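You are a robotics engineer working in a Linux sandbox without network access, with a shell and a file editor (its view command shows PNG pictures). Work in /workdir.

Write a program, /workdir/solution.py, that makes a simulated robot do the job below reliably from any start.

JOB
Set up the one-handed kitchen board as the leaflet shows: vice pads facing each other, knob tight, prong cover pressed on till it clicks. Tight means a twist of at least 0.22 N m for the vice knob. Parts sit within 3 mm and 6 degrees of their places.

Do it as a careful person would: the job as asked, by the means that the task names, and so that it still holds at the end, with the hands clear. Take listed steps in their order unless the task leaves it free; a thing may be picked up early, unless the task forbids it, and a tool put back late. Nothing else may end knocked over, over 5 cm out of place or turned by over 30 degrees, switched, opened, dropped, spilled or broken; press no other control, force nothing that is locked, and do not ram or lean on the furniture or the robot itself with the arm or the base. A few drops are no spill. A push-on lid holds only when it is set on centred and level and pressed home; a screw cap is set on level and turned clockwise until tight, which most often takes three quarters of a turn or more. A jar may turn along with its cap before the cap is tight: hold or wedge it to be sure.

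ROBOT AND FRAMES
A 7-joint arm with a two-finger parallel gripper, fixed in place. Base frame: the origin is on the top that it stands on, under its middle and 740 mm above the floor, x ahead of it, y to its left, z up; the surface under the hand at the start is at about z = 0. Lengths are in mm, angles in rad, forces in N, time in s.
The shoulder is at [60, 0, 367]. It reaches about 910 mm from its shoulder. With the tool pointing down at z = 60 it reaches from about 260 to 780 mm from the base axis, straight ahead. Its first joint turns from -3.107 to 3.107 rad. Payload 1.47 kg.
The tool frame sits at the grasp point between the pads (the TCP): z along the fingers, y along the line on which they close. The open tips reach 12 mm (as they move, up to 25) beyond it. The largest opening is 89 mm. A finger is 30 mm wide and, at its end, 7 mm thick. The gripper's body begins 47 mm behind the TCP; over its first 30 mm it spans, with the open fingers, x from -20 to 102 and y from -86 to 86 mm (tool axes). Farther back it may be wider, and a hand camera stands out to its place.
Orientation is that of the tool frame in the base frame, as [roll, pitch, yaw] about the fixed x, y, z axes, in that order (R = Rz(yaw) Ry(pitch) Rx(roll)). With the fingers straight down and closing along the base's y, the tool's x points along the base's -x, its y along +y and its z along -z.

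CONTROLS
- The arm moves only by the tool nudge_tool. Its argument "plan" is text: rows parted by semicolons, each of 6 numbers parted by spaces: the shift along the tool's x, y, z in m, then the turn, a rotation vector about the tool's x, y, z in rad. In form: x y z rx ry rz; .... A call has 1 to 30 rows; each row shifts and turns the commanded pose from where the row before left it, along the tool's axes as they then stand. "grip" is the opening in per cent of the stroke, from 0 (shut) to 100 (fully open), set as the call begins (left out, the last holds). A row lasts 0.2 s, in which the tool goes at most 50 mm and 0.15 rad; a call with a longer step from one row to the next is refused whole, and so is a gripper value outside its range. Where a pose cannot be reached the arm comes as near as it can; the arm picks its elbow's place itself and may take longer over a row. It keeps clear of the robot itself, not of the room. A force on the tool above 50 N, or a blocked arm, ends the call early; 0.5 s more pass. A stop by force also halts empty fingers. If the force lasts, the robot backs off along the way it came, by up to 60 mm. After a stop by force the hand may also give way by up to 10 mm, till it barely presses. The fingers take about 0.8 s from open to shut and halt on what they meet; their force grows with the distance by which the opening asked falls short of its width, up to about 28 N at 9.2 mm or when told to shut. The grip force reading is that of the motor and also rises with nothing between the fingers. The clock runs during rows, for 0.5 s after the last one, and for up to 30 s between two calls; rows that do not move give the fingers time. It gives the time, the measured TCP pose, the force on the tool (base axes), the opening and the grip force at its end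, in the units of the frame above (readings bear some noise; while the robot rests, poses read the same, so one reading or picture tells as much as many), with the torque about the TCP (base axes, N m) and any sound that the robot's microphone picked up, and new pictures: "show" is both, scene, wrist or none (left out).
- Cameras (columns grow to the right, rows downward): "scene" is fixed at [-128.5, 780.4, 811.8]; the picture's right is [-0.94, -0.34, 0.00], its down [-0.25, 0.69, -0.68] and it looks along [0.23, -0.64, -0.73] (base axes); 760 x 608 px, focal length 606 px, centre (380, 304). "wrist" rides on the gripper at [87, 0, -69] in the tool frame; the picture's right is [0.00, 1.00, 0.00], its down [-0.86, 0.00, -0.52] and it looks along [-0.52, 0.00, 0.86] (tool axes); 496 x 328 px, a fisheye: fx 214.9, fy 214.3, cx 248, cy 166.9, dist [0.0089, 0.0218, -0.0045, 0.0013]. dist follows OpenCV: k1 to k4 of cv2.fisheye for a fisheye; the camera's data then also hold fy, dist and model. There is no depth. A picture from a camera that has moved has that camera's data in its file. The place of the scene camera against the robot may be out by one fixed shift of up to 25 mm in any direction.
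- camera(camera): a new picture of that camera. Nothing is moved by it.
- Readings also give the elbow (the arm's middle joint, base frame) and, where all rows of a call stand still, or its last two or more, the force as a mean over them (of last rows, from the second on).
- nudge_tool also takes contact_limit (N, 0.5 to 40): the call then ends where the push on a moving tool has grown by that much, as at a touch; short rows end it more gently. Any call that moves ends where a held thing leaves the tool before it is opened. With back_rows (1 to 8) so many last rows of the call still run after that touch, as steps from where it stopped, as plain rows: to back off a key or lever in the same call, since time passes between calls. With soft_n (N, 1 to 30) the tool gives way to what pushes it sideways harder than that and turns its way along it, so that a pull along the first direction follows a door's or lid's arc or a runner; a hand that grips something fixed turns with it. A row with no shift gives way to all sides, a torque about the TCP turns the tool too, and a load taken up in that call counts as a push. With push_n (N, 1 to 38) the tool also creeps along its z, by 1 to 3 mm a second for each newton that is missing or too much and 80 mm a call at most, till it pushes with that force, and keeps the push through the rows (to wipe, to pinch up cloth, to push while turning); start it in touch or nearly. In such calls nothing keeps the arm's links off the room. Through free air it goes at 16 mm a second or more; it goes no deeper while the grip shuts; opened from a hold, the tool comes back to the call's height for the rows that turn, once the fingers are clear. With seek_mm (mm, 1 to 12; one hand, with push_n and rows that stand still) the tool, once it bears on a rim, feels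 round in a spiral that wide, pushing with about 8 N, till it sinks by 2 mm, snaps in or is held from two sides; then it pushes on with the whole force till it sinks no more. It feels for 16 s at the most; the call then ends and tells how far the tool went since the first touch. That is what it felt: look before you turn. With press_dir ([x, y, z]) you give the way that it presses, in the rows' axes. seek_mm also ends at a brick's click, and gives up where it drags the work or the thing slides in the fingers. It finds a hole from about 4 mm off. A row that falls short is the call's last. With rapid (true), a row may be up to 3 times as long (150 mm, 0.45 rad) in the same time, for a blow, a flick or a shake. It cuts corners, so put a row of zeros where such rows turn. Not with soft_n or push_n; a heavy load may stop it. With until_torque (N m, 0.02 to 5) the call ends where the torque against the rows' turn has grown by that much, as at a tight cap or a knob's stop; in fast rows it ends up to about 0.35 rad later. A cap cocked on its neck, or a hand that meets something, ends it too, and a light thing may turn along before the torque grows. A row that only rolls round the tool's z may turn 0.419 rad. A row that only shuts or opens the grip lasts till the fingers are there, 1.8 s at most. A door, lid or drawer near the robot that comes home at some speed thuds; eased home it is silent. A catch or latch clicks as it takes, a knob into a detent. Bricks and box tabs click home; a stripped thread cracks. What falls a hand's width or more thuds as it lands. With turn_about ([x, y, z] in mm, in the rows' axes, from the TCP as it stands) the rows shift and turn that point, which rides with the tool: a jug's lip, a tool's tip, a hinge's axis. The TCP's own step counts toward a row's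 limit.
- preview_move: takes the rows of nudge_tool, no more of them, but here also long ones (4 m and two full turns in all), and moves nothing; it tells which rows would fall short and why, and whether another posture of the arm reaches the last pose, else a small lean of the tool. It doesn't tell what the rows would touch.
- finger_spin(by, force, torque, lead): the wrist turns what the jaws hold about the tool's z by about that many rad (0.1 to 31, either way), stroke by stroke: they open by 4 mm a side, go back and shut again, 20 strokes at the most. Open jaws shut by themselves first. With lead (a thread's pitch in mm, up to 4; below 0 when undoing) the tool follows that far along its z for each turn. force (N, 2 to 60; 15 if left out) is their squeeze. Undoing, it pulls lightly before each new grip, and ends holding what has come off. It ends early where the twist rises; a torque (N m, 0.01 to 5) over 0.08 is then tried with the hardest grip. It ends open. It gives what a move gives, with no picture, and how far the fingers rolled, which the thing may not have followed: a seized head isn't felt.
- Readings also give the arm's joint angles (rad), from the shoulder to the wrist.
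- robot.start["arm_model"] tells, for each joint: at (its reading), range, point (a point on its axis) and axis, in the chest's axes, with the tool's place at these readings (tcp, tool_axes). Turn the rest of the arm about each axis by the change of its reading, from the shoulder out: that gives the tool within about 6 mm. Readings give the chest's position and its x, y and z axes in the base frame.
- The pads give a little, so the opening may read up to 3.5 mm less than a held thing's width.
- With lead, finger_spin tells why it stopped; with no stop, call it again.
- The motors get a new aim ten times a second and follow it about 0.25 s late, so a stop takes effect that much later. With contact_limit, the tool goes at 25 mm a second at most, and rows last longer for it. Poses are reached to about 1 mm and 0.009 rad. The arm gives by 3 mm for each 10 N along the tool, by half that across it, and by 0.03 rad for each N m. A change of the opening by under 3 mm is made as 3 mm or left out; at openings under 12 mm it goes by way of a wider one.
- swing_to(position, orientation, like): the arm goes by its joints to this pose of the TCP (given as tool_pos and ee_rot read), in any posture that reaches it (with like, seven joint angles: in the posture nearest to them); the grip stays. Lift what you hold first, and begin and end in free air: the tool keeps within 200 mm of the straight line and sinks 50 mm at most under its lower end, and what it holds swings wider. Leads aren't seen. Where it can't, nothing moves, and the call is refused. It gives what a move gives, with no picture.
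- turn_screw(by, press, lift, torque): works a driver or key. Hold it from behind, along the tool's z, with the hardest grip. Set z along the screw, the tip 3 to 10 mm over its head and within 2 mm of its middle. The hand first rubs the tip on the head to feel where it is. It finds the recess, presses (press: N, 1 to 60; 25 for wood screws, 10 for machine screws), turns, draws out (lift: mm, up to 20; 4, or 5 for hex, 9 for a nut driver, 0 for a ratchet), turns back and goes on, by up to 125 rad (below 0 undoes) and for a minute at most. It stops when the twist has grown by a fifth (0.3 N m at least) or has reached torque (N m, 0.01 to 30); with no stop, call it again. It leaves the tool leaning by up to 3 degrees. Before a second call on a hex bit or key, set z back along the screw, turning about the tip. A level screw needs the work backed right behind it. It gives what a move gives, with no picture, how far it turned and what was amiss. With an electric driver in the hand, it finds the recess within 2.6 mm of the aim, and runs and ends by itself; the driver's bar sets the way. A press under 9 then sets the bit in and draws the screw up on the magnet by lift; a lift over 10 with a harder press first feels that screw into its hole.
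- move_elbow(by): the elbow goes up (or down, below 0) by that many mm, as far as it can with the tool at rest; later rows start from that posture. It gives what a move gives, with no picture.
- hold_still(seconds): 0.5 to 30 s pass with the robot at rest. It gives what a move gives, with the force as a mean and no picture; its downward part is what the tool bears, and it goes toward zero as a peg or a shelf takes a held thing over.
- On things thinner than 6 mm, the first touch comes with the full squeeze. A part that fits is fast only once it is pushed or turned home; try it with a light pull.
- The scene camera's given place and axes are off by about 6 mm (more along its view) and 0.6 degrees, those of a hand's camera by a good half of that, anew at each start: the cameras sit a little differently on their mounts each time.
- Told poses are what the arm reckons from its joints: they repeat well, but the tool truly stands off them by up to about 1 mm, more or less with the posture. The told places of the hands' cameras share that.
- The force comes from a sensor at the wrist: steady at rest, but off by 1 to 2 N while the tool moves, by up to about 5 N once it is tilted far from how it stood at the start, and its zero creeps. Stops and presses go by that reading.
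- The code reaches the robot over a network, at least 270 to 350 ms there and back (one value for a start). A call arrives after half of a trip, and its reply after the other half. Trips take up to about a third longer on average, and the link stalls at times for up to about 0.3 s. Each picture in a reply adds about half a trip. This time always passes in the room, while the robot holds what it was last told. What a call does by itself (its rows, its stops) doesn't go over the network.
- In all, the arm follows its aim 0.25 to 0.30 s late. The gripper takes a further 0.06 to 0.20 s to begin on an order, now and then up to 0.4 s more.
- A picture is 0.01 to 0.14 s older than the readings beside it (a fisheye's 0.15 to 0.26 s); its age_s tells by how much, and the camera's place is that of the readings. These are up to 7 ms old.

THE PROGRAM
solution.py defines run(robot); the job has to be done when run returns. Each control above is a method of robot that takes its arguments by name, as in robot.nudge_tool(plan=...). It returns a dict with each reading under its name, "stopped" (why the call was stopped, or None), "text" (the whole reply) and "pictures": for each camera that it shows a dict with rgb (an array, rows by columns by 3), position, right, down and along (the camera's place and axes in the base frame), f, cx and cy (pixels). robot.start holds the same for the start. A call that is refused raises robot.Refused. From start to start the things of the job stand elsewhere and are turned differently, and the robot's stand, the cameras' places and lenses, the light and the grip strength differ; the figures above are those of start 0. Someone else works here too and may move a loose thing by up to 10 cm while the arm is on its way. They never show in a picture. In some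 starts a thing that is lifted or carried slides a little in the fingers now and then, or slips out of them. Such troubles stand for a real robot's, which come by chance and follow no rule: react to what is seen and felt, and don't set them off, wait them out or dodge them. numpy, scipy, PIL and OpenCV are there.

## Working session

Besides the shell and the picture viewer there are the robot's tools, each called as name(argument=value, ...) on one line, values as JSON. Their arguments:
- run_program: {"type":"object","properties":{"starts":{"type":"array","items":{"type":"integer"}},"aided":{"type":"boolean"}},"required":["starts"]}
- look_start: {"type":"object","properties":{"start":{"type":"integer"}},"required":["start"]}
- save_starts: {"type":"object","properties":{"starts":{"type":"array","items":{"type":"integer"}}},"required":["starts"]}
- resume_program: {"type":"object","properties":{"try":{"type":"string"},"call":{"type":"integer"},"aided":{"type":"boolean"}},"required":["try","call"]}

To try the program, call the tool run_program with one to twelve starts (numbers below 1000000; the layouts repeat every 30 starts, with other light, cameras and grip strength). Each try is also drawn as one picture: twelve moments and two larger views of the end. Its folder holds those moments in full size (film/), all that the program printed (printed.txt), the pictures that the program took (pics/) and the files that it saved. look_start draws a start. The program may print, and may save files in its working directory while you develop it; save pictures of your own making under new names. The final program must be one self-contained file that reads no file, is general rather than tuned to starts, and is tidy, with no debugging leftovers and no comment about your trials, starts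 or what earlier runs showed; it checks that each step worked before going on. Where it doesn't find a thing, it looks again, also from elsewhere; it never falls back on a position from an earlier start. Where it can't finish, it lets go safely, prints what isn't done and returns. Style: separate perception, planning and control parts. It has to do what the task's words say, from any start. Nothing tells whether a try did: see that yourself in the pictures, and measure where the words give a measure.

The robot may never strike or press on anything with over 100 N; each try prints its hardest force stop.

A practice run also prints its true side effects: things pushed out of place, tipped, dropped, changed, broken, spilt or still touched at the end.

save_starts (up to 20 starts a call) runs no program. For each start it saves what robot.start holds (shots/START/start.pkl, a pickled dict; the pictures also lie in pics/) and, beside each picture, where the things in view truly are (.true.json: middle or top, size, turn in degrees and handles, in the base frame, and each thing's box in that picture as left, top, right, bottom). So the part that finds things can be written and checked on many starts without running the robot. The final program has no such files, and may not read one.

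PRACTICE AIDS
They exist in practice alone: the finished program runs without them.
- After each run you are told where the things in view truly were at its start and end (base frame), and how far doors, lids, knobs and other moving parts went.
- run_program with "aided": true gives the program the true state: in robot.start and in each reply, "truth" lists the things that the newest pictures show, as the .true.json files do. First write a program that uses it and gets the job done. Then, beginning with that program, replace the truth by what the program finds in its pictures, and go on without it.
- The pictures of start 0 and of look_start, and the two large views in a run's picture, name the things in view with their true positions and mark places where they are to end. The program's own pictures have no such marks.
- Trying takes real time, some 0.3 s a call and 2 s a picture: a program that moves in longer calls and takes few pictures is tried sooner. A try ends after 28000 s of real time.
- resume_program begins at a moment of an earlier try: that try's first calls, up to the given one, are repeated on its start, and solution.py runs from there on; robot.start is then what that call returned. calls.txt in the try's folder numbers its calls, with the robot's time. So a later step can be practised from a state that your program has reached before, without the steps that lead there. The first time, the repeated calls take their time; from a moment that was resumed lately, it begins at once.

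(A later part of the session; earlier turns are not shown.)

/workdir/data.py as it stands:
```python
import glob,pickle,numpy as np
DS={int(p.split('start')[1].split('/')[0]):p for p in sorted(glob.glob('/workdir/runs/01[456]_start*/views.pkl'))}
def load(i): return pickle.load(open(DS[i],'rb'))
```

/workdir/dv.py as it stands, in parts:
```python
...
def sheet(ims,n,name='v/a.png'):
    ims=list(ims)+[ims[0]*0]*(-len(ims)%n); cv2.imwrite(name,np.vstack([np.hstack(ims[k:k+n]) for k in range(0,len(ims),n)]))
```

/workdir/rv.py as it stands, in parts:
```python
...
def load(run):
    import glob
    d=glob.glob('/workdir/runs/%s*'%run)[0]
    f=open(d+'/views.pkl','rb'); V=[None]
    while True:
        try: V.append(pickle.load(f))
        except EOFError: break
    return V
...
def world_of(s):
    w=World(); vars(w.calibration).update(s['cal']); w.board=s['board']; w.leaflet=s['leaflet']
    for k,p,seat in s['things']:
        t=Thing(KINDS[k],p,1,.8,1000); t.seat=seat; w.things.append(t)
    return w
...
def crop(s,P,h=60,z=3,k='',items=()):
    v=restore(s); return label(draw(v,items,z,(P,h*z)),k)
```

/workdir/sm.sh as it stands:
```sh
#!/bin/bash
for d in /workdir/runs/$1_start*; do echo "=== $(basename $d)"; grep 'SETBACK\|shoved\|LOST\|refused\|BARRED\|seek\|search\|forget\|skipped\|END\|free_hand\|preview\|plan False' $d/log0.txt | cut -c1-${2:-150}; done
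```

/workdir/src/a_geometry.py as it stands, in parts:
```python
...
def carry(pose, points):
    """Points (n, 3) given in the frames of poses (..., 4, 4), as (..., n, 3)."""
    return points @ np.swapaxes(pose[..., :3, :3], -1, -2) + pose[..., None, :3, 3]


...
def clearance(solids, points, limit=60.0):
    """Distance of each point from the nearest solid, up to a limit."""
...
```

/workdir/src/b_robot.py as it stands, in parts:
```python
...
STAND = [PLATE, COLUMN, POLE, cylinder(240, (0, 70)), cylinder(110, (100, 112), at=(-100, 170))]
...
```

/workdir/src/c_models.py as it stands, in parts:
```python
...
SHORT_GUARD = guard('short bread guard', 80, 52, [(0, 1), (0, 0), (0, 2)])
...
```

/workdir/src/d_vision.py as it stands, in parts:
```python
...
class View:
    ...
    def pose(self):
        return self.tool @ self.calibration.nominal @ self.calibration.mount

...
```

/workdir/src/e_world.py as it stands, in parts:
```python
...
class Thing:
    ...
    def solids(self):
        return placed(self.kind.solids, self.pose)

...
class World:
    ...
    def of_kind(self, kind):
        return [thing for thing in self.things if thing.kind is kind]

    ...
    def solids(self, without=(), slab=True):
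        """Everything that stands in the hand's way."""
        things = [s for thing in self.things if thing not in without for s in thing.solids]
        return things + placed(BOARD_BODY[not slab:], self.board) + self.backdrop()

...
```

run_program(starts=[30,31,32,33,34,35,36,37,38,39,40,41], aided=false)

```text
start 30: the program ran to its end; ended at 1291 s after 674 calls; force stops 0; side effects: none; picture: runs/029_start30/film.png
truly, at the start (base frame, mm): long bread guard middle [17.0, 284.0, 17.0], turned -58.0 degrees; short bread guard middle [77.0, 408.0, 17.0], turned -53.0 degrees; prong holder middle [219.0, 472.0, 23.0], turned -157.0 degrees; fixed vice jaw middle [427.0, 376.0, 10.0], turned 93.0 degrees; sliding vice jaw middle [282.0, -291.0, 17.0], turned 80.0 degrees; jar peg middle [318.0, -382.0, 27.0], turned -17.0 degrees; jar peg middle [5.0, -276.0, 27.0], turned -101.0 degrees; jar peg middle [309.0, -176.0, 27.0], turned 95.0 degrees; prong cover middle [129.0, 540.0, 19.0], turned 157.0 degrees; vice knob middle [367.0, -194.0, 14.0], turned 4.0 degrees; parts block middle [215.0, 340.0, 10.0], turned -90.0 degrees; one-handed kitchen board middle [240.0, 40.0, 26.0], turned -90.0 degrees; leaflet middle [503.0, 92.0, 133.0], turned -91.0 degrees
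truly, at the end (base frame, mm): long bread guard middle [187.0, 146.0, 32.0], turned -98.0 degrees; short bread guard middle [247.0, 208.0, 32.0], turned 172.0 degrees; fixed vice jaw middle [305.0, -108.0, 39.0], turned 171.0 degrees; sliding vice jaw middle [320.0, -3.0, 45.0], turned -98.0 degrees; jar peg middle [174.0, 14.0, 41.0], turned 66.0 degrees; jar peg middle [253.0, 3.0, 41.0], turned -35.0 degrees; jar peg middle [203.0, -60.0, 41.0], turned 116.0 degrees; prong cover middle [336.0, 134.0, 48.0], turned 74.0 degrees; vice knob middle [324.0, 19.0, 53.0], turned -124.0 degrees; one-handed kitchen board middle [268.0, 48.0, 26.0], turned -99.0 degrees; parts block middle [165.0, -245.0, 10.0], turned -90.0 degrees; leaflet middle [503.0, 92.0, 133.0], turned -91.0 degrees
The board is set up.

start 31: the program ran to its end; ended at 1231 s after 641 calls; force stops 0; side effects: none; picture: runs/029_start31/film.png
truly, at the start (base frame, mm): long bread guard middle [2.0, 488.0, 17.0], turned -79.0 degrees; short bread guard middle [257.0, 543.0, 17.0], turned -52.0 degrees; prong holder middle [351.0, 471.0, 23.0], turned 172.0 degrees; fixed vice jaw middle [477.0, 369.0, 10.0], turned 132.0 degrees; sliding vice jaw middle [310.0, -172.0, 17.0], turned 71.0 degrees; jar peg middle [458.0, -199.0, 27.0], turned 94.0 degrees; jar peg middle [169.0, -318.0, 27.0], turned 44.0 degrees; jar peg middle [397.0, -269.0, 27.0], turned -155.0 degrees; prong cover middle [17.0, 371.0, 19.0], turned -110.0 degrees; vice knob middle [253.0, -368.0, 14.0], turned 30.0 degrees; parts block middle [215.0, 390.0, 10.0], turned -90.0 degrees; one-handed kitchen board middle [240.0, 90.0, 26.0], turned -90.0 degrees; leaflet middle [484.0, 77.0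, 133.0], turned -87.0 degrees
truly, at the end (base frame, mm): long bread guard middle [179.0, 190.0, 32.0], turned -97.0 degrees; short bread guard middle [235.0, 254.0, 32.0], turned 173.0 degrees; fixed vice jaw middle [304.0, -60.0, 39.0], turned 174.0 degrees; sliding vice jaw middle [316.0, 43.0, 45.0], turned -97.0 degrees; jar peg middle [249.0, 48.0, 41.0], turned 163.0 degrees; jar peg middle [201.0, -15.0, 41.0], turned 113.0 degrees; jar peg middle [170.0, 58.0, 41.0], turned -88.0 degrees; prong cover middle [328.0, 183.0, 48.0], turned -114.0 degrees; vice knob middle [319.0, 68.0, 53.0], turned 82.0 degrees; one-handed kitchen board middle [262.0, 95.0, 26.0], turned -97.0 degrees; leaflet middle [489.0, 76.0, 133.0], turned -88.0 degrees; parts block middle [165.0, -195.0, 10.0], turned -90.0 degrees; parts block middle [215.0, 390.0, 10.0], turned -90.0 degrees
The board is set up.

start 32: the program ran to its end; ended at 1378 s after 700 calls; force stops 0; side effects: none; picture: runs/029_start32/film.png
truly, at the start (base frame, mm): long bread guard middle [379.0, 5.0, 20.0], turned 32.0 degrees; short bread guard middle [261.0, 164.0, 17.0], turned 37.0 degrees; prong holder middle [252.0, 235.0, 23.0], turned 85.0 degrees; fixed vice jaw middle [101.0, -168.0, 10.0], turned 168.0 degrees; sliding vice jaw middle [304.0, -561.0, 17.0], turned 140.0 degrees; jar peg middle [175.0, -552.0, 11.0], turned -109.0 degrees; jar peg middle [197.0, -793.0, 27.0], turned -55.0 degrees; jar peg middle [126.0, -695.0, 27.0], turned 117.0 degrees; prong cover middle [515.0, 107.0, 19.0], turned 57.0 degrees; vice knob middle [434.0, -554.0, 14.0], turned 88.0 degrees; one-handed kitchen board middle [290.0, -310.0, 26.0], turned -90.0 degrees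; leaflet middle [542.0, -287.0, 133.0], turned -88.0 degrees; parts block middle [106.0, -566.0, 10.0], turned -108.0 degrees
truly, at the end (base frame, mm): long bread guard middle [196.0, -225.0, 32.0], turned -90.0 degrees; short bread guard middle [245.0, -155.0, 32.0], turned 0.0 degrees; fixed vice jaw middle [350.0, -458.0, 39.0], turned -180.0 degrees; sliding vice jaw middle [350.0, -354.0, 45.0], turned -90.0 degrees; jar peg middle [243.0, -426.0, 41.0], turned 29.0 degrees; jar peg middle [203.0, -357.0, 41.0], turned 141.0 degrees; jar peg middle [282.0, -357.0, 41.0], turned 88.0 degrees; prong cover middle [345.0, -215.0, 48.0], turned 12.0 degrees; vice knob middle [350.0, -330.0, 53.0], turned -126.0 degrees; one-handed kitchen board middle [290.0, -310.0, 26.0], turned -90.0 degrees; parts block middle [106.0, -566.0, 10.0], turned -108.0 degrees; leaflet middle [542.0, -287.0, 133.0], turned -88.0 degrees
The board is set up.

start 33: the program ran to its end; ended at 1256 s after 656 calls; force stops 0; side effects: none; picture: runs/029_start33/film.png
truly, at the start (base frame, mm): long bread guard middle [86.0, 563.0, 17.0], turned -45.0 degrees; short bread guard middle [38.0, 358.0, 17.0], turned -167.0 degrees; prong holder middle [223.0, 666.0, 23.0], turned -167.0 degrees; fixed vice jaw middle [435.0, 461.0, 10.0], turned 146.0 degrees; sliding vice jaw middle [459.0, -111.0, 17.0], turned -58.0 degrees; jar peg middle [369.0, -23.0, 27.0], turned 115.0 degrees; jar peg middle [320.0, -66.0, 27.0], turned 80.0 degrees; prong cover middle [293.0, 615.0, 19.0], turned -162.0 degrees; vice knob middle [276.0, -261.0, 14.0], turned -155.0 degrees; leaflet middle [569.0, 190.0, 133.0], turned -90.0 degrees; parts block middle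 [265.0, 490.0, 10.0], turned -90.0 degrees; one-handed kitchen board middle [290.0, 190.0, 26.0], turned -90.0 degrees
truly, at the end (base frame, mm): long bread guard middle [196.0, 275.0, 32.0], turned -90.0 degrees; short bread guard middle [246.0, 345.0, 32.0], turned 0.0 degrees; fixed vice jaw middle [349.0, 41.0, 39.0], turned 180.0 degrees; sliding vice jaw middle [350.0, 146.0, 45.0], turned -90.0 degrees; jar peg middle [243.0, 73.0, 41.0], turned 131.0 degrees; jar peg middle [203.0, 143.0, 41.0], turned -2.0 degrees; jar peg middle [282.0, 142.0, 41.0], turned 125.0 degrees; prong cover middle [346.0, 284.0, 48.0], turned 3.0 degrees; vice knob middle [350.0, 169.0, 53.0], turned 127.0 degrees; one-handed kitchen board middle [290.0, 189.0, 26.0], turned -90.0 degrees; parts block middle [215.0, -95.0, 10.0], turned -90.0 degrees; leaflet middle [569.0, 190.0, 133.0], turned -90.0 degrees; parts block middle [265.0, 490.0, 10.0], turned -90.0 degrees
The board is set up.

start 34: the program ran to its end; ended at 1324 s after 664 calls; force stops 0; side effects: none; picture: runs/029_start34/film.png
truly, at the start (base frame, mm): long bread guard middle [222.0, 409.0, 17.0], turned 102.0 degrees; short bread guard middle [383.0, 197.0, 17.0], turned 72.0 degrees; prong holder middle [410.0, 283.0, 23.0], turned 34.0 degrees; fixed vice jaw middle [432.0, -75.0, 10.0], turned -91.0 degrees; sliding vice jaw middle [483.0, -439.0, 17.0], turned 133.0 degrees; jar peg middle [231.0, -335.0, 27.0], turned -54.0 degrees; jar peg middle [111.0, -380.0, 11.0], turned 7.0 degrees; jar peg middle [354.0, -585.0, 27.0], turned -179.0 degrees; prong cover middle [24.0, 334.0, 19.0], turned 51.0 degrees; vice knob middle [179.0, -467.0, 14.0], turned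 118.0 degrees; parts block middle [265.0, 190.0, 10.0], turned -90.0 degrees; one-handed kitchen board middle [290.0, -110.0, 26.0], turned -90.0 degrees; leaflet middle [573.0, -112.0, 133.0], turned -90.0 degrees
truly, at the end (base frame, mm): long bread guard middle [210.0, -18.0, 32.0], turned -93.0 degrees; short bread guard middle [262.0, 49.0, 32.0], turned -3.0 degrees; fixed vice jaw middle [351.0, -260.0, 39.0], turned 177.0 degrees; sliding vice jaw middle [357.0, -155.0, 45.0], turned -93.0 degrees; jar peg middle [289.0, -155.0, 41.0], turned 78.0 degrees; jar peg middle [245.0, -222.0, 41.0], turned 117.0 degrees; jar peg middle [210.0, -151.0, 41.0], turned 147.0 degrees; prong cover middle [359.0, -16.0, 48.0], turned 48.0 degrees; vice knob middle [358.0, -132.0, 53.0], turned 51.0 degrees; one-handed kitchen board middle [299.0, -108.0, 26.0], turned -93.0 degrees; parts block middle [100.0, -270.0, 10.0], turned -86.0 degrees; leaflet middle [573.0, -112.0, 133.0], turned -90.0 degrees
The board is set up.

start 35: the program ran to its end; ended at 1274 s after 626 calls; force stops 0; side effects: none; picture: runs/029_start35/film.png
truly, at the start (base frame, mm): long bread guard middle [692.0, 190.0, 17.0], turned -133.0 degrees; short bread guard middle [719.0, 310.0, 17.0], turned -168.0 degrees; prong holder middle [320.0, 282.0, 23.0], turned -80.0 degrees; fixed vice jaw middle [527.0, 346.0, 10.0], turned 144.0 degrees; sliding vice jaw middle [266.0, -251.0, 17.0], turned -145.0 degrees; jar peg middle [98.0, -255.0, 27.0], turned -98.0 degrees; jar peg middle [315.0, -336.0, 27.0], turned 60.0 degrees; jar peg middle [27.0, -216.0, 27.0], turned -56.0 degrees; prong cover middle [803.0, 184.0, 19.0], turned -86.0 degrees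; vice knob middle [154.0, -281.0, 14.0], turned 101.0 degrees; leaflet middle [582.0, -176.0, 133.0], turned -132.0 degrees; one-handed kitchen board middle [410.0, 0.0, 26.0], turned -135.0 degrees; parts block middle [156.0, -148.0, 10.0], turned -135.0 degrees; parts block middle [604.0, 230.0, 10.0], turned -135.0 degrees
truly, at the end (base frame, mm): long bread guard middle [404.0, 127.0, 32.0], turned 45.0 degrees; short bread guard middle [488.0, 141.0, 32.0], turned -45.0 degrees; fixed vice jaw middle [347.0, -148.0, 39.0], turned 135.0 degrees; sliding vice jaw middle [422.0, -72.0, 45.0], turned -135.0 degrees; jar peg middle [295.0, -49.0, 41.0], turned -38.0 degrees; jar peg middle [315.0, 28.0, 41.0], turned 120.0 degrees; jar peg middle [371.0, -28.0, 41.0], turned 34.0 degrees; prong cover middle [516.0, 27.0, 48.0], turned 169.0 degrees; vice knob middle [438.0, -57.0, 53.0], turned 24.0 degrees; one-handed kitchen board middle [410.0, 0.0, 26.0], turned -135.0 degrees; leaflet middle [582.0, -176.0, 133.0], turned -132.0 degrees; parts block middle [156.0, -148.0, 10.0], turned -135.0 degrees; parts block middle [604.0, 230.0, 10.0], turned -135.0 degrees
The board is set up.

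start 36: the program ran to its end; ended at 1266 s after 632 calls; force stops 0; side effects: none; picture: runs/029_start36/film.png
truly, at the start (base frame, mm): long bread guard middle [616.0, -425.0, 17.0], turned -55.0 degrees; short bread guard middle [689.0, -79.0, 17.0], turned -99.0 degrees; prong holder middle [735.0, -368.0, 23.0], turned 173.0 degrees; fixed vice jaw middle [826.0, -210.0, 10.0], turned 65.0 degrees; sliding vice jaw middle [4.0, -373.0, 17.0], turned -48.0 degrees; jar peg middle [-9.0, -272.0, 27.0], turned -105.0 degrees; jar peg middle [61.0, -279.0, 27.0], turned 7.0 degrees; jar peg middle [-94.0, -298.0, 27.0], turned -62.0 degrees; prong cover middle [444.0, -92.0, 19.0], turned -122.0 degrees; vice knob middle [-130.0, -239.0, 14.0], turned -57.0 degrees; leaflet middle [299.0, -537.0, 133.0], turned 176.0 degrees; one-handed kitchen board middle [290.0, -290.0, 26.0], turned -180.0 degrees; parts block middle [5.0, -215.0, 10.0], turned -180.0 degrees
truly, at the end (base frame, mm): long bread guard middle [375.0, -196.0, 32.0], turned 0.0 degrees; short bread guard middle [445.0, -245.0, 32.0], turned 90.0 degrees; fixed vice jaw middle [141.0, -349.0, 39.0], turned 90.0 degrees; sliding vice jaw middle [246.0, -350.0, 45.0], turned 180.0 degrees; jar peg middle [174.0, -243.0, 41.0], turned -90.0 degrees; jar peg middle [242.0, -283.0, 41.0], turned -173.0 degrees; jar peg middle [243.0, -203.0, 41.0], turned -122.0 degrees; prong cover middle [385.0, -344.0, 48.0], turned -47.0 degrees; vice knob middle [270.0, -350.0, 53.0], turned 122.0 degrees; one-handed kitchen board middle [290.0, -290.0, 26.0], turned 180.0 degrees; leaflet middle [299.0, -537.0, 133.0], turned 176.0 degrees; parts block middle [5.0, -215.0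, 10.0], turned -180.0 degrees; parts block middle [590.0, -265.0, 10.0], turned -180.0 degrees
The board is set up.

start 37: the program ran to its end; ended at 1248 s after 632 calls; force stops 0; side effects: none; picture: runs/029_start37/film.png
truly, at the start (base frame, mm): long bread guard middle [136.0, 461.0, 17.0], turned -71.0 degrees; short bread guard middle [50.0, 293.0, 17.0], turned 45.0 degrees; prong holder middle [184.0, 575.0, 23.0], turned 80.0 degrees; fixed vice jaw middle [431.0, 369.0, 10.0], turned -33.0 degrees; sliding vice jaw middle [437.0, -272.0, 17.0], turned -65.0 degrees; jar peg middle [237.0, -395.0, 27.0], turned -103.0 degrees; jar peg middle [324.0, -396.0, 27.0], turned 4.0 degrees; jar peg middle [141.0, -239.0, 27.0], turned -24.0 degrees; prong cover middle [367.0, 459.0, 19.0], turned -82.0 degrees; vice knob middle [302.0, -212.0, 14.0], turned -34.0 degrees; leaflet middle [532.0, 37.0, 133.0], turned -92.0 degrees; one-handed kitchen board middle [290.0, 40.0, 26.0], turned -90.0 degrees
truly, at the end (base frame, mm): long bread guard middle [210.0, 130.0, 32.0], turned -93.0 degrees; short bread guard middle [263.0, 198.0, 32.0], turned -3.0 degrees; fixed vice jaw middle [350.0, -111.0, 39.0], turned 176.0 degrees; sliding vice jaw middle [357.0, -7.0, 45.0], turned -93.0 degrees; jar peg middle [289.0, -6.0, 41.0], turned -31.0 degrees; jar peg middle [209.0, -2.0, 41.0], turned 91.0 degrees; jar peg middle [245.0, -73.0, 41.0], turned 28.0 degrees; prong cover middle [360.0, 132.0, 48.0], turned -69.0 degrees; vice knob middle [357.0, 17.0, 53.0], turned -85.0 degrees; one-handed kitchen board middle [299.0, 40.0, 26.0], turned -93.0 degrees; parts block middle [215.0, -245.0, 10.0], turned -90.0 degrees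; leaflet middle [532.0, 37.0, 133.0], turned -92.0 degrees
The board is set up.

start 38: the program ran to its end; ended at 1172 s after 603 calls; force stops 0; side effects: none; picture: runs/029_start38/film.png
truly, at the start (base frame, mm): long bread guard middle [446.0, 393.0, 17.0], turned -127.0 degrees; short bread guard middle [267.0, 561.0, 17.0], turned -46.0 degrees; prong holder middle [99.0, 397.0, 23.0], turned 53.0 degrees; fixed vice jaw middle [218.0, 473.0, 10.0], turned -89.0 degrees; sliding vice jaw middle [432.0, -253.0, 17.0], turned -85.0 degrees; jar peg middle [298.0, -324.0, 27.0], turned 140.0 degrees; jar peg middle [375.0, -413.0, 27.0], turned -125.0 degrees; jar peg middle [311.0, -198.0, 27.0], turned -75.0 degrees; prong cover middle [396.0, 509.0, 19.0], turned -15.0 degrees; vice knob middle [342.0, -257.0, 14.0], turned -45.0 degrees; parts block middle [215.0, -245.0, 10.0], turned -90.0 degrees; one-handed kitchen board middle [290.0, 40.0, 26.0], turned -90.0 degrees; leaflet middle [569.0, 40.0, 133.0], turned -90.0 degrees
truly, at the end (base frame, mm): long bread guard middle [207.0, 129.0, 32.0], turned -92.0 degrees; short bread guard middle [259.0, 197.0, 32.0], turned 178.0 degrees; fixed vice jaw middle [351.0, -110.0, 39.0], turned 177.0 degrees; sliding vice jaw middle [355.0, -6.0, 45.0], turned -92.0 degrees; jar peg middle [246.0, -74.0, 41.0], turned -177.0 degrees; jar peg middle [209.0, -3.0, 41.0], turned -68.0 degrees; jar peg middle [289.0, -6.0, 41.0], turned -47.0 degrees; prong cover middle [356.0, 133.0, 48.0], turned 87.0 degrees; vice knob middle [357.0, 18.0, 53.0], turned 10.0 degrees; one-handed kitchen board middle [297.0, 40.0, 26.0], turned -92.0 degrees; parts block middle [215.0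, -245.0, 10.0], turned -90.0 degrees; leaflet middle [569.0, 40.0, 133.0], turned -90.0 degrees
The board is set up.

start 39: the program ran to its end; ended at 1250 s after 627 calls; force stops 0; side effects: none; picture: runs/029_start39/film.png
truly, at the start (base frame, mm): long bread guard middle [87.0, 393.0, 20.0], turned -21.0 degrees; short bread guard middle [474.0, 440.0, 17.0], turned 72.0 degrees; prong holder middle [94.0, 681.0, 23.0], turned 1.0 degrees; fixed vice jaw middle [321.0, 439.0, 10.0], turned -95.0 degrees; sliding vice jaw middle [371.0, -248.0, 17.0], turned 99.0 degrees; jar peg middle [284.0, -341.0, 27.0], turned -109.0 degrees; jar peg middle [243.0, -211.0, 27.0], turned -134.0 degrees; jar peg middle [109.0, -246.0, 27.0], turned -40.0 degrees; prong cover middle [264.0, 606.0, 19.0], turned -54.0 degrees; vice knob middle [269.0, -280.0, 14.0], turned 180.0 degrees; parts block middle [208.0, 431.0, 10.0], turned -83.0 degrees
truly, at the end (base frame, mm): long bread guard middle [178.0, 241.0, 32.0], turned 83.0 degrees; short bread guard middle [234.0, 305.0, 32.0], turned -7.0 degrees; fixed vice jaw middle [303.0, -9.0, 39.0], turned 173.0 degrees; sliding vice jaw middle [316.0, 95.0, 45.0], turned -97.0 degrees; jar peg middle [169.0, 109.0, 41.0], turned -26.0 degrees; jar peg middle [249.0, 100.0, 41.0], turned -96.0 degrees; jar peg middle [201.0, 36.0, 41.0], turned 29.0 degrees; prong cover middle [327.0, 233.0, 48.0], turned 74.0 degrees; vice knob middle [318.0, 119.0, 53.0], turned -145.0 degrees; one-handed kitchen board middle [261.0, 145.0, 26.0], turned -97.0 degrees; leaflet middle [506.0, 158.0, 133.0], turned -92.0 degrees; parts block middle [165.0, -145.0, 10.0], turned -90.0 degrees; parts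 block middle [208.0, 431.0, 10.0], turned -83.0 degrees
The board is set up.

start 40: the program ran to its end; ended at 1823 s after 828 calls; force stops 0; side effects: none; picture: runs/029_start40/film.png
truly, at the start (base frame, mm): long bread guard middle [375.0, 287.0, 17.0], turned 102.0 degrees; short bread guard middle [46.0, 247.0, 20.0], turned 9.0 degrees; prong holder middle [161.0, 451.0, 23.0], turned 77.0 degrees; fixed vice jaw middle [69.0, 430.0, 10.0], turned -164.0 degrees; sliding vice jaw middle [328.0, -204.0, 17.0], turned -90.0 degrees; jar peg middle [423.0, -171.0, 27.0], turned 9.0 degrees; jar peg middle [300.0, -329.0, 27.0], turned -133.0 degrees; jar peg middle [430.0, -246.0, 27.0], turned -52.0 degrees; prong cover middle [326.0, 505.0, 19.0], turned 121.0 degrees; vice knob middle [200.0, -374.0, 14.0], turned 122.0 degrees; leaflet middle [569.0, 40.0, 133.0], turned -90.0 degrees; one-handed kitchen board middle [290.0, 40.0, 26.0], turned -90.0 degrees; parts block middle [215.0, -245.0, 10.0], turned -90.0 degrees
truly, at the end (base frame, mm): long bread guard middle [208.0, 130.0, 32.0], turned 87.0 degrees; short bread guard middle [196.0, 222.0, 17.0], turned 8.0 degrees; fixed vice jaw middle [350.0, -110.0, 39.0], turned 177.0 degrees; sliding vice jaw middle [356.0, -6.0, 45.0], turned -93.0 degrees; jar peg middle [244.0, -73.0, 41.0], turned 21.0 degrees; jar peg middle [208.0, -2.0, 41.0], turned -76.0 degrees; jar peg middle [288.0, -5.0, 41.0], turned -28.0 degrees; prong cover middle [358.0, 133.0, 48.0], turned -151.0 degrees; vice knob middle [356.0, 18.0, 53.0], turned 161.0 degrees; one-handed kitchen board middle [298.0, 41.0, 26.0], turned -93.0 degrees; parts block middle [215.0, -245.0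, 10.0], turned -90.0 degrees; leaflet middle [569.0, 40.0, 133.0], turned -90.0 degrees
Not done: short bread guard (no way was found to take the short bread guard).

start 41: the program ran to its end; ended at 1353 s after 684 calls; force stops 0; side effects: none; picture: runs/029_start41/film.png
truly, at the start (base frame, mm): long bread guard middle [58.0, 284.0, 17.0], turned -89.0 degrees; short bread guard middle [330.0, 336.0, 17.0], turned -85.0 degrees; prong holder middle [478.0, 391.0, 23.0], turned -148.0 degrees; fixed vice jaw middle [65.0, 466.0, 10.0], turned -133.0 degrees; sliding vice jaw middle [337.0, -315.0, 17.0], turned -45.0 degrees; jar peg middle [225.0, -264.0, 27.0], turned -126.0 degrees; jar peg middle [15.0, -250.0, 27.0], turned -9.0 degrees; jar peg middle [225.0, -210.0, 27.0], turned 21.0 degrees; prong cover middle [386.0, 332.0, 19.0], turned 171.0 degrees; vice knob middle [389.0, -150.0, 14.0], turned 83.0 degrees; leaflet middle [519.0, 40.0, 133.0], turned -90.0 degrees; one-handed kitchen board middle [240.0, 40.0, 26.0], turned -90.0 degrees; parts block middle [165.0, -245.0, 10.0], turned -90.0 degrees
truly, at the end (base frame, mm): long bread guard middle [199.0, 147.0, 32.0], turned -101.0 degrees; short bread guard middle [260.0, 207.0, 32.0], turned 169.0 degrees; fixed vice jaw middle [305.0, -112.0, 39.0], turned 169.0 degrees; sliding vice jaw middle [326.0, -8.0, 45.0], turned -100.0 degrees; jar peg middle [258.0, 1.0, 41.0], turned -78.0 degrees; jar peg middle [181.0, 16.0, 41.0], turned 116.0 degrees; jar peg middle [207.0, -59.0, 41.0], turned 70.0 degrees; prong cover middle [346.0, 128.0, 48.0], turned 115.0 degrees; vice knob middle [330.0, 15.0, 53.0], turned -80.0 degrees; one-handed kitchen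 board middle [275.0, 46.0, 26.0], turned -101.0 degrees; leaflet middle [519.0, 40.0, 133.0], turned -90.0 degrees; parts block middle [165.0, -245.0, 10.0], turned -90.0 degrees; parts block middle [215.0, 340.0, 10.0], turned -90.0 degrees
The board is set up.
```

```bash
cd /workdir; ./sm.sh 029 130 | uniq -c -f3 | head -120; head -60 runs/029_start40/log0.txt | cut -c1-200
```

```text
      1 === 029_start30
      1   74   160  20    shoved 44.0 [51.4 -0.7  3. ] [-6.7 -2.5  0.3]
      1  274   543  57 plan False c1.5 w34 [433 377  29] tilt0 [427 473  30] tilt0
      1  626  1290 115 END cpu 115 [267.048  48.057  27.915]
      1 === 029_start31
      1   68   152  20    shoved 34 [41.4 -1.6  3.7] [-6.9 -2.1 -0.6]
      1  129   265  29    seek -0.45405908502119985 the tool's z of: [2.793, -5.061] the tool went since the first touch: [-2.7, -0.5, -13
      1  598  1231 108 END cpu 108 [261.84   94.447  28.152]
      1 === 029_start32
      1  152   326  39 LOST prong holder 7.9 [351.2 131.2 125.1]
      1  152   326  39 SETBACK the part slipped out 
      1  153   328  39 search [351. 131.   0.] ['prong holder']
      1  252   527  60 plan False c3.6 w76 [  99 -181   26] tilt30 [491 140  26] tilt30
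      1  261   548  61 LOST fixed vice jaw 0.0 [  97.8 -180.2   72.1]
      1  261   548  61 SETBACK the part slipped out 
      1  264   554  61 search [  98. -180.    0.] ['fixed vice jaw']
      1  277   584  66 plan False c2.9 w76 [  99 -177   26] tilt30 [487 148  25] tilt30
      1  649  1378 122 END cpu 114 [ 289.953 -308.49    28.538]
      1 === 029_start33
      1  243   493  56 plan False c1.4 w34 [438 466  30] tilt0 [ 411 -279   30] tilt0
      1  326   656  69    seek -0.2075897268798812  the tool's z of: [2.793, -5.061] the tool went since the first touch: [-1.1, 1.9, -13.
      1  607  1256 115 END cpu 101 [290.149 189.901  28.31 ]
      1 === 029_start34
      1   64   153  20    shoved 14 [21.9 -0.2  1.6] [-7.9 -1.2  2.9]
      1  252   541  56 plan False c1.9 w76 [437 -75  22] tilt0 [480 250  22] tilt0
      1  619  1324 111 END cpu 107 [ 298.663 -108.337   28.019]
      1 === 029_start35
      1  233   503  54 plan False c1.6 w76 [531 350  22] tilt0 [413 310  22] tilt0
      1  582  1274 109 END cpu 96 [409.481  -1.346  28.515]
      1 === 029_start36
      1  236   500  54 plan False c2.5 w76 [ 822 -208   25] tilt30 [-168 -440   25] tilt30
      1  588  1266 109 END cpu 93 [ 289.805 -289.582   28.227]
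      1 === 029_start37
      1   65   144  20    shoved 14 [21.1  0.   0.8] [-0.1 -0.4 -0.1]
      1  536  1140  98 LOST jar peg 0.0 [ 142.  -242.7  127.2]
      1  536  1140  98 SETBACK the part slipped out 
      1  537  1142  98 search [ 142. -243.    0.] ['jar peg']
      1  587  1248 112 END cpu 94 [298.692  40.609  27.811]
      1 === 029_start38
      1   63   138  20    shoved 14 [19.3 -1.9  1. ] [-6.3  0.5  0.9]
      1  562  1172 105 END cpu 91 [297.486  40.389  28.708]
      1 === 029_start39
      1   67   150  20    shoved 34 [39.2 -0.7  2.5] [-6.2 -2.2  0.9]
      1  585  1250 106 END cpu 111 [260.23  145.04   28.297]
      1 === 029_start40
      1   64   144  20    shoved 14 [20.7 -1.   1. ] [-6.8 -1.   2. ]
      1   94   204  25 LOST short bread guard 25.2 [164.8 256.3 129.3]
      1   94   204  25 SETBACK the part slipped out 
      1   95   206  25 search [165. 256.   0.] ['short bread guard']
     19  110   234  30 SETBACK no way was found to take the short bread guard 
      1  433  1071 105 forget fixed vice jaw [ 68. 435.   7.] q0.02 a-0.94 p845
      1  785  1822 164 END cpu 391 [297.219  41.137  27.427]
      1 === 029_start41
      1   73   161  20    shoved 44.0 [49.4 -0.9  3.2] [-6.9 -2.   1.9]
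      1   95   201  22    shoved 14 [19.  -4.4  0.8] [-6.7 -0.1  1.3]
      1  370   768  76 SETBACK the fingers did not close on the part 
      1  638  1353 118 END cpu 118 [274.498  45.906  28.138]
  46    82  19 calibrated 8 0.9913017396520696 [289.804  39.775  27.212] [ 0.037 -1.098  1.996 -0.005  0.002 -0.003]
  46    82  19 admit parts block [ 215.  -245.7   10. ] [0. 0. 1.] q0.98 a0.83 p5766
  46    82  19 admit parts block [146.8 302.1   9.8] [-0.  0.  1.] q0.81 a0.71 p12396
  46    82  19 admit long bread guard [374.4 287.9  20.2] [-0.01 -0.03  1.  ] q1.00 a0.92 p2807
  46    82  19 admit short bread guard [ 44.6 245.6  27. ] [ 0.11  0.02 -0.99] q0.86 a0.62 p698
  46    82  19 admit prong holder [160.1 450.8  13.4] [ 0. -0.  1.] q0.88 a0.88 p1027
  46    82  19 admit prong cover [325.6 504.   18.1] [ 0. -0.  1.] q0.92 a0.73 p1468
  46    82  19 admit sliding vice jaw [ 328.  -224.2   11.8] [ 0. -0.  1.] q0.97 a0.82 p3926
  46    82  19 admit fixed vice jaw [ 67.6 434.2   7.6] [-0. -1. -0.] q0.96 a0.64 p1711
  46    82  19 admit jar peg [ 422.7 -171.1   31.1] [0. 0. 1.] q1.00 a0.81 p1542
  46    82  19 admit jar peg [ 299.  -329.8   31.3] [-0.  0.  1.] q0.96 a0.74 p613
  46    82  19 admit jar peg [ 430.3 -246.7   31.3] [-0.  0.  1.] q0.89 a0.76 p704
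  46    82  19 admit vice knob [ 199.6 -375.    18.5] [-0. -0.  1.] q0.83 a0.66 p780
  46    82  19 ==== step short bread guard
  46    82  19 shove 0 0.0 (100.0, 0)
  46    82  19 shove 14 2.0 (np.float64(3.886496923561522), 14)
  51   123  20 board 1.0 181 1.0 [-0.049 -0.298  0.065 -0.     0.    -0.   ]
  60   139  20    cut: stopped in row 3: the force on the tool changed by as much as was aske [354.6 135.1  44.9] [ 0.1 -0.1  0.2]
  64   144  20    shoved 14 [20.7 -1.   1. ] [-6.8 -1.   2. ]
  68   151  21 board 1.0 208 1.0 [-2.319  1.654 -0.025 -0.     0.    -0.011]
  79   173  24 admit short bread guard [ 45.1 246.4  24.1] [-0.12 -0.04  0.99] q0.78 a0.88 p5080
  80   177  24 plan True c2.6 w80 [ 42 250  41] tilt15 [261 202  51] tilt15
  84   184  25    pre-grasp q0.96 a0.89 [ 0.228 -0.205 -0.134 -0.     0.     0.003]
  91   198  25    gripped 80.0 27.8 [-0.151  0.4    0.605  0.001 -0.004  0.003] [-0.29 -0.21  0.49]
  94   204  25 LOST short bread guard 25.2 [164.8 256.3 129.3]
  94   204  25 SETBACK the part slipped out 
  94   204  25 ==== step short bread guard
  95   206  25 search [165. 256.   0.] ['short bread guard']
 100   214  27 admit short bread guard [195.4 222.2  11.9] [-0. -0. -1.] q0.86 a0.68 p1636
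 110   234  30 admit short bread guard [195.3 222.2  11.7] [-0. -0. -1.] q0.68 a0.74 p3760
 110   234  30 SETBACK no way was found to take the short bread guard 
 110   234  30 ==== step short bread guard
 120   265  33 admit short bread guard [195.1 222.1  11.6] [ 0.  0. -1.] q0.79 a0.60 p5378
 120   265  33 SETBACK no way was found to take the short bread guard 
 120   265  33 ==== step short bread guard
 133   292  36 admit short bread guard [195.2 222.3  11.9] [-0. -0. -1.] q0.82 a0.68 p4009
 133   292  36 SETBACK no way was found to take the short bread guard 
 133   292  36 ==== step short bread guard
 146   329  39 admit short bread guard [195.1 222.2  11.9] [ 0.  0. -1.] q0.82 a0.69 p3991
 146   329  39 SETBACK no way was found to take the short bread guard 
 146   329  39 ==== step short bread guard
 159   365  42 admit short bread guard [194.9 222.2  11.8] [-0.  0. -1.] q0.76 a0.68 p3975
 159   365  42 SETBACK no way was found to take the short bread guard 
 159   365  42 ==== step short bread guard
 172   402  45 admit short bread guard [195.3 222.2  11.7] [-0.  0. -1.] q0.83 a0.69 p3988
 172   402  45 SETBACK no way was found to take the short bread guard 
 172   402  45 ==== step short bread guard
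 185   439  48 admit short bread guard [195.3 222.3  11.8] [-0.  0. -1.] q0.83 a0.68 p4002
 185   439  48 SETBACK no way was found to take the short bread guard 
 185   439  48 ==== step short bread guard
 198   476  51 admit short bread guard [195.3 222.2  12. ] [ 0. -0. -1.] q0.84 a0.68 p3989
 198   476  51 SETBACK no way was found to take the short bread guard 
 198   476  51 ==== step short bread guard
 211   513  54 admit short bread guard [195.2 222.3  11.8] [ 0.  0. -1.] q0.81 a0.70 p4020
 211   513  54 SETBACK no way was found to take the short bread guard 
 211   513  54 ==== step short bread guard
 224   547  57 admit short bread guard [195.4 222.1  11.9] [-0. -0. -1.] q0.82 a0.67 p4007
 224   547  57 SETBACK no way was found to take the short bread guard 
 224   547  57 ==== step short bread guard
 237   585  60 admit short bread guard [195.  222.2  11.9] [-0. -0. -1.] q0.84 a0.69 p3990
```

View /workdir/runs/029_start40/film.png

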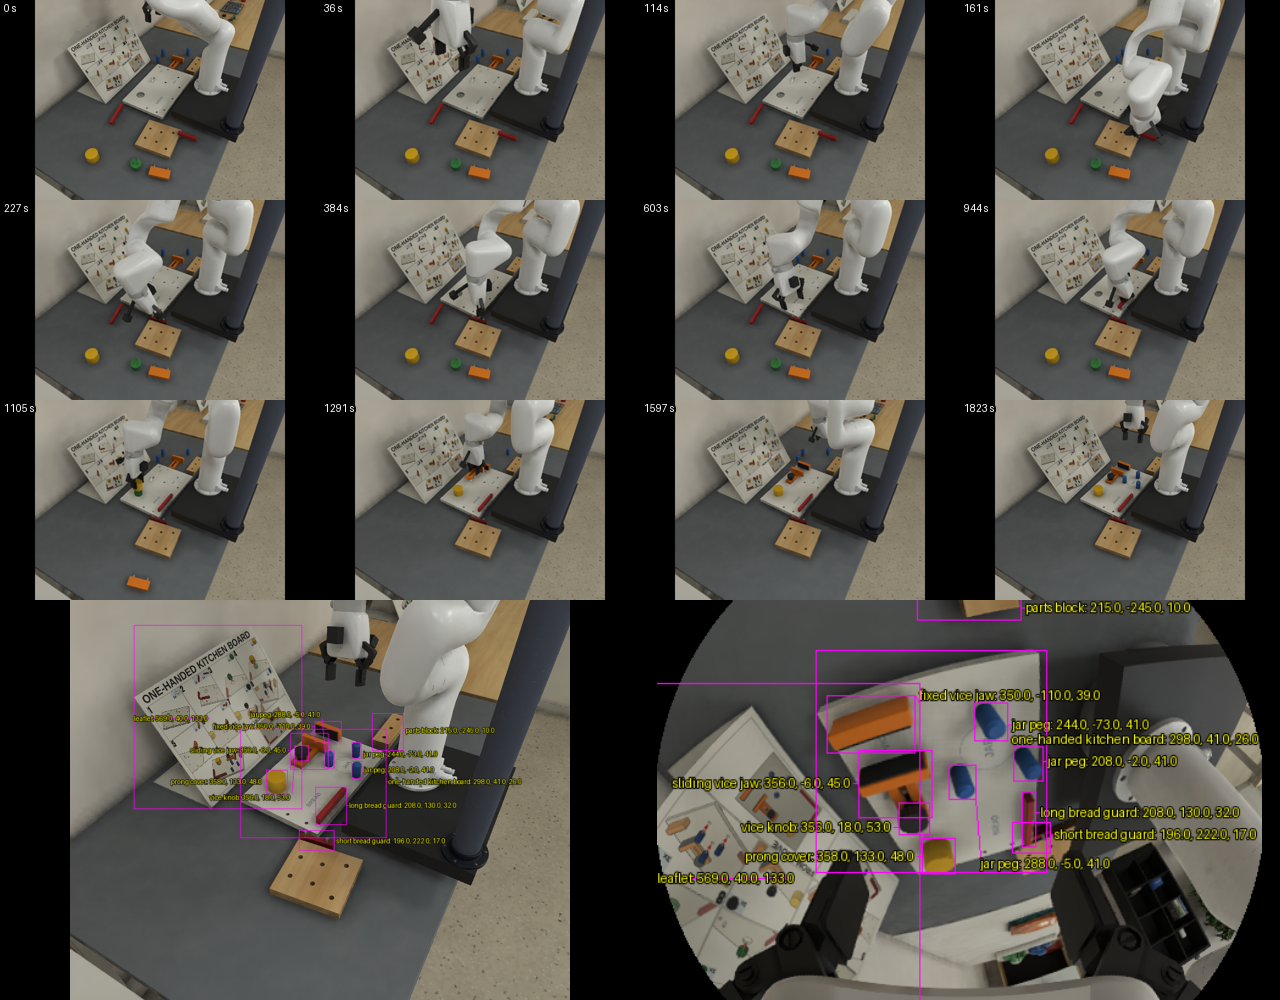

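```bash
cd /workdir && cat rv.py; cat dv.py 2>/dev/null | head -20; ls
```

```text
from dv import *
import pickle
def log(*a,level=0): print(*a)
KINDS=list(KIT)
def load(run):
    import glob
    d=glob.glob('/workdir/runs/%s*'%run)[0]
    f=open(d+'/views.pkl','rb'); V=[None]
    while True:
        try: V.append(pickle.load(f))
        except EOFError: break
    return V
def restore(s,cal=None):
    if cal is None:
        cal=Calibration(); vars(cal).update(s['cal'])
    pic=dict(s['pic']); pic['rgb']=cv2.imdecode(pic['rgb'],1)
    v=View(pic,s['tool'],s['opening'],cal)
    if s['held']: v.load=placed(KINDS[s['held'][0]].solids,v.tool@s['held'][1])
    return v
def world_of(s):
    w=World(); vars(w.calibration).update(s['cal']); w.board=s['board']; w.leaflet=s['leaflet']
    for k,p,seat in s['things']:
        t=Thing(KINDS[k],p,1,.8,1000); t.seat=seat; w.things.append(t)
    return w
def tru(s,name): return [(t['centre'],t['yaw'],t['tilt'],t['foot_top_z']) for t in s['truth'] or [] if name in t['name']]
def label(im,t):
    im=np.ascontiguousarray(im); cv2.putText(im,str(t),(4,16),0,.5,(255,255,255),1); return im
def boxc(K):
    return np.array([(K.reach(a)-K.reach(-a))/2 for a in np.eye(3)])
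def held_report(V):
    last=None
    for k,s in enumerate(V):
        if s is None or not s['held']: last=None if s is None or not s['held'] else last; continue
        K=KINDS[s['held'][0]]; v=restore(s); P=v.tool@s['held'][1]; c=carry(P,boxc(K)[None])[0]
        T=[t for t in tru(s,K.name) if np.linalg.norm(t[0]-c)<40]
        if not T: continue
        t=T[0]; loc=carry(inverse(v.tool),np.array([t[0]],float))[0]
        print('--' if last is None else '  ',k,K.name[:10],'true in tool',loc.round(1),'est',carry(s['held'][1],boxc(K)[None])[0].round(1),'tilt true %d est %.1f'%(t[2],np.degrees(np.arccos(P[2,2]))),'z',round(v.tool[2,3]))
        last=k
def pic(s,k=''): return label(cv2.imdecode(s['pic']['rgb'],1)[...,::-1],k)
def crop(s,P,h=60,z=3,k='',items=()):
    v=restore(s); return label(draw(v,items,z,(P,h*z)),k)
import glob,time,sys
def log(*a,level=0): print(*a)
for f in sorted(glob.glob('/workdir/src/*.py')): exec(compile(open(f).read(),f,'exec'))
from data import *
from util import L
np.set_printoptions(suppress=True,precision=3,linewidth=200)
def mkview(r,cal): return View(r['pictures']['wrist'],frame(r['tool_pos'],Rotation.from_euler('xyz',r['ee_rot']).as_matrix()),min(r['grip_width'],88.7),cal)
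def tboard(T):
    B=[t for t in T if 'board' in t['name']][0]; return frame((*B['centre'][:2],28),about(UP,np.radians(B['yaw'])))
def draw(view,items,s=3,crop=None,occ=(),reach=2,wire=()):
    im=np.clip(view.rgb[...,::-1]*255,0,255).astype(np.uint8); im=cv2.resize(im,None,fx=s,fy=s,interpolation=cv2.INTER_CUBIC)
    for solids in items:
        e=Edges(solids,view,occ,reach)
        for p,w,m in zip(view.project(e.points),e.weights,e.misses):
            cv2.circle(im,tuple(((p+.5)*s-.5).round().astype(int).tolist()),1,(0,255,0) if w>.3 and abs(m)<.6 else (255,0,255) if w>.3 else (255,255,0),-1)
    for so in wire:
        for p in view.project(so.edges(2/view.scale(so.pose[:3,3]),view.eye)[0]): cv2.circle(im,tuple(((p+.5)*s-.5).round().astype(int).tolist()),0,(0,255,255),-1)
    if crop is not None:
        c=((view.project(np.array(crop[0],float))+.5)*s).astype(int); h=crop[1]
        im=cv2.copyMakeBorder(im,h,h,h,h,0); c=np.clip(c,0,[496*s,328*s]); im=im[c[1]:c[1]+2*h,c[0]:c[0]+2*h]
ba0.py
base0.py
base1.py
build.sh
cal0.npy
data.py
dev_collect.py
dev_log.py
dev_x.py
dv.py
e1.py
e2.py
e3.py
e4.py
ed.py
kin0.py
lg.sh
lint.py
pics
q.py
reg.py
runs
rv.py
shots
sm.sh
solution.py
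src
start0
t1.py
t2.py
t3.py
t4.py
t5.py
t6.py
t7.py
t8.py
tab.py
util.py
v
```

```bash
cd /workdir && cat > q.py <<'E'
from rv import *
V=load('029_start40')
w=world_of(V[31]); t=w.of_kind(SHORT_GUARD)[0]
print(t.pose, w.board)
print([ (x.kind.name,x.pose[:3,3].round(1),np.degrees(np.arctan2(x.pose[1,0],x.pose[0,0])).round()) for x in w.things])
ims=[crop(V[k],t.middle,70,3,k,[t.solids]) for k in (28,29,30)]+[crop(V[k],V[25]['things'][-1][1][:3,3],70,3,k) for k in (23,24,25)]
sheet(ims,3)
print(clearance(w.solids([t])+STAND,carry(t.pose,t.kind.cloud)).min())
E
OMP_NUM_THREADS=1 python q.py; grep -n "def sheet" -A8 *.py | head -12
```

```text
[[ -0.991  -0.133   0.    195.335]
 [ -0.133   0.991  -0.    222.245]
 [ -0.     -0.     -1.     19.755]
 [  0.      0.      0.      1.   ]] [[ -0.047   0.999   0.001 298.218]
 [ -0.999  -0.047   0.003  40.935]
 [  0.003  -0.001   1.     27.246]
 [  0.      0.      0.      1.   ]]
[('parts block', array([ 215. , -245.7,    0. ]), np.float64(90.0)), ('parts block', array([146.5, 302.7,  -0.8]), np.float64(-173.0)), ('long bread guard', array([375. , 287.5,  11.7]), np.float64(101.0)), ('prong holder', array([160.2, 451. ,  -0.3]), np.float64(180.0)), ('prong cover', array([325.6, 504. ,  -0.2]), np.float64(180.0)), ('sliding vice jaw', array([ 328. , -205. ,   -0.2]), np.float64(-90.0)), ('fixed vice jaw', array([ 71.8, 418.9,  10.7]), np.float64(15.0)), ('jar peg', array([ 422.7, -171.1,   13.9]), np.float64(180.0)), ('jar peg', array([ 299. , -329.8,   14. ]), np.float64(-0.0)), ('jar peg', array([ 430.3, -246.7,   14. ]), np.float64(-180.0)), ('vice knob', array([ 199.6, -375. ,   -0. ]), np.float64(-0.0)), ('short bread guard', array([195.3, 222.2,  19.8]), np.float64(-172.0))]
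1.2536203799563737
dv.py:22:def sheet(ims,n,name='v/a.png'):
dv.py-23-    ims=list(ims)+[ims[0]*0]*(-len(ims)%n); cv2.imwrite(name,np.vstack([np.hstack(ims[k:k+n]) for k in range(0,len(ims),n)]))
```

View /workdir/v/a.png

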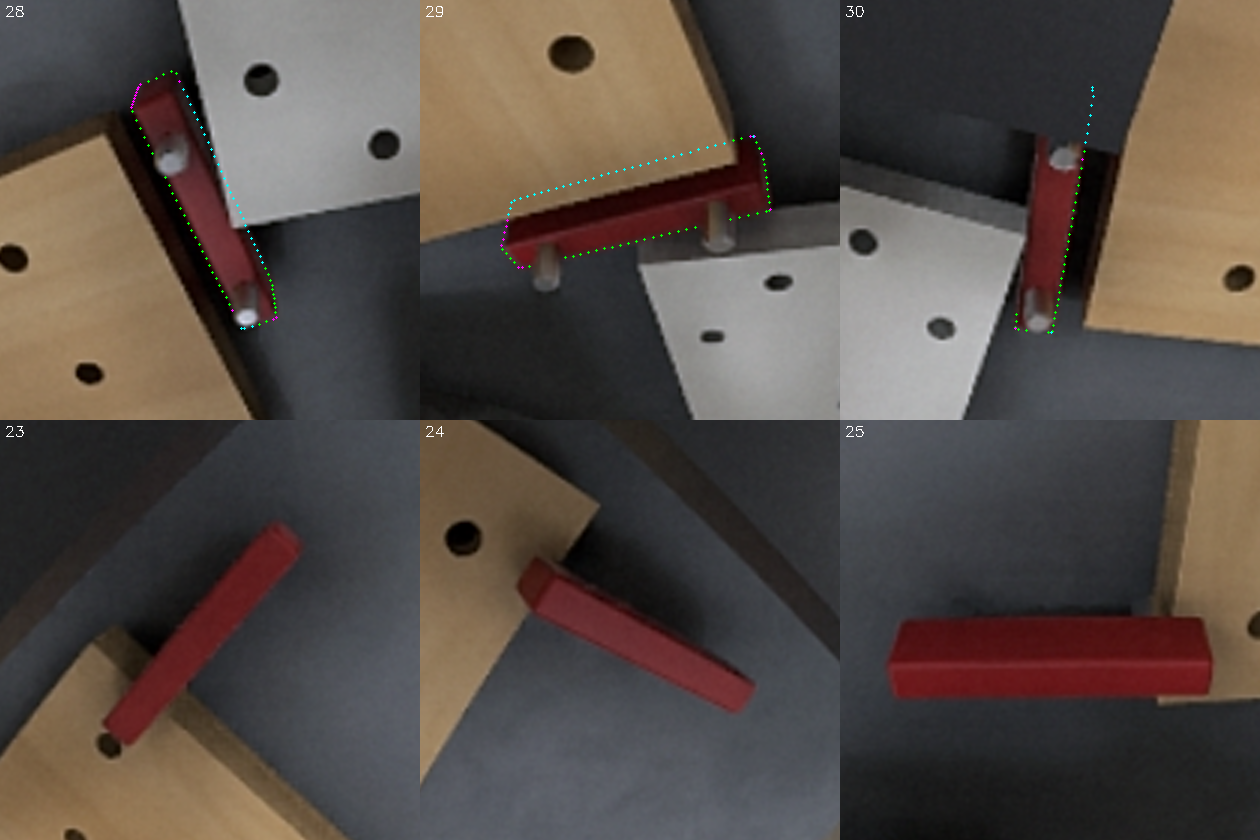

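```bash
cd /workdir && cp -r src src_029 && grep -h LOST runs/0*/log0.txt | cut -c15-100 | sort | uniq -c | head -60; grep -c . runs/029_start40/calls.txt; sed -n 95,106p runs/029_start40/calls.txt | cut -c1-150; grep -h "touch" runs/029*/log0.txt | wc -l
```

```text
      1  LOST fixed vice jaw 0.0 [  97.8 -180.2   72.1]
      1  LOST fixed vice jaw 0.0 [-131.1 -492.4  346.9]
      1  LOST fixed vice jaw 32.9 [  32.6 -414.    67.3]
      1  LOST fixed vice jaw 34.0 [  22.6 -413.4   73.9]
      1  LOST jar peg 0.0 [  46.3 -380.6  113.7]
      1  LOST jar peg 0.0 [ 141.7 -242.6   99.4]
      1  LOST jar peg 0.0 [ 142.  -242.7  127.2]
      1  LOST jar peg 0.0 [ 228.2 -134.7  144.1]
      1  LOST jar peg 0.0 [ 288.7 -116.2   98.9]
      1  LOST jar peg 0.0 [ 318.7 -387.6   76.4]
      1  LOST jar peg 0.0 [ 338.3 -141.8   90.9]
      1  LOST jar peg 0.0 [ 407.9 -332.3  131.5]
      1  LOST jar peg 0.0 [244.9 -77.2  82.5]
      1  LOST long bread guard 0.0 [  91.4 -396.5  148.5]
      1  LOST long bread guard 0.0 [ -6.8 537.5  95.4]
      1  LOST long bread guard 0.0 [ 419.3 -157.4  205.7]
      1  LOST long bread guard 0.0 [208.1 219.1 126.4]
      1  LOST prong cover 25.2 [  85.4 -487.6  110.3]
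      1  LOST prong holder 18.6 [343.6 234.5 123.1]
      1  LOST prong holder 7.9 [351.2 131.2 125.1]
      1  LOST short bread guard 0.0 [289.7 516.2 136.7]
      1  LOST short bread guard 0.0 [505.5 266.2 122.7]
      1  LOST short bread guard 25.2 [164.8 256.3 129.3]
      1  LOST sliding vice jaw 0.0 [ 128.7 -511.    77.4]
      1  LOST sliding vice jaw 0.0 [ 312.5 -164.6   79.5]
      1  LOST sliding vice jaw 0.0 [ 480.7 -341.4  110.1]
      1  LOST sliding vice jaw 0.0 [ 516.9 -226.1  111.3]
828
95 197.7 s nudge_tool
96 200.8 s nudge_tool
97 202.3 s swing_to
98 203.9 s swing_to
99 205.7 s nudge_tool
100 207.1 s swing_to
101 208.2 s nudge_tool
102 210.6 s swing_to
103 212.8 s swing_to
104 213.9 s nudge_tool
105 219.7 s nudge_tool
106 221.3 s swing_to
130
```

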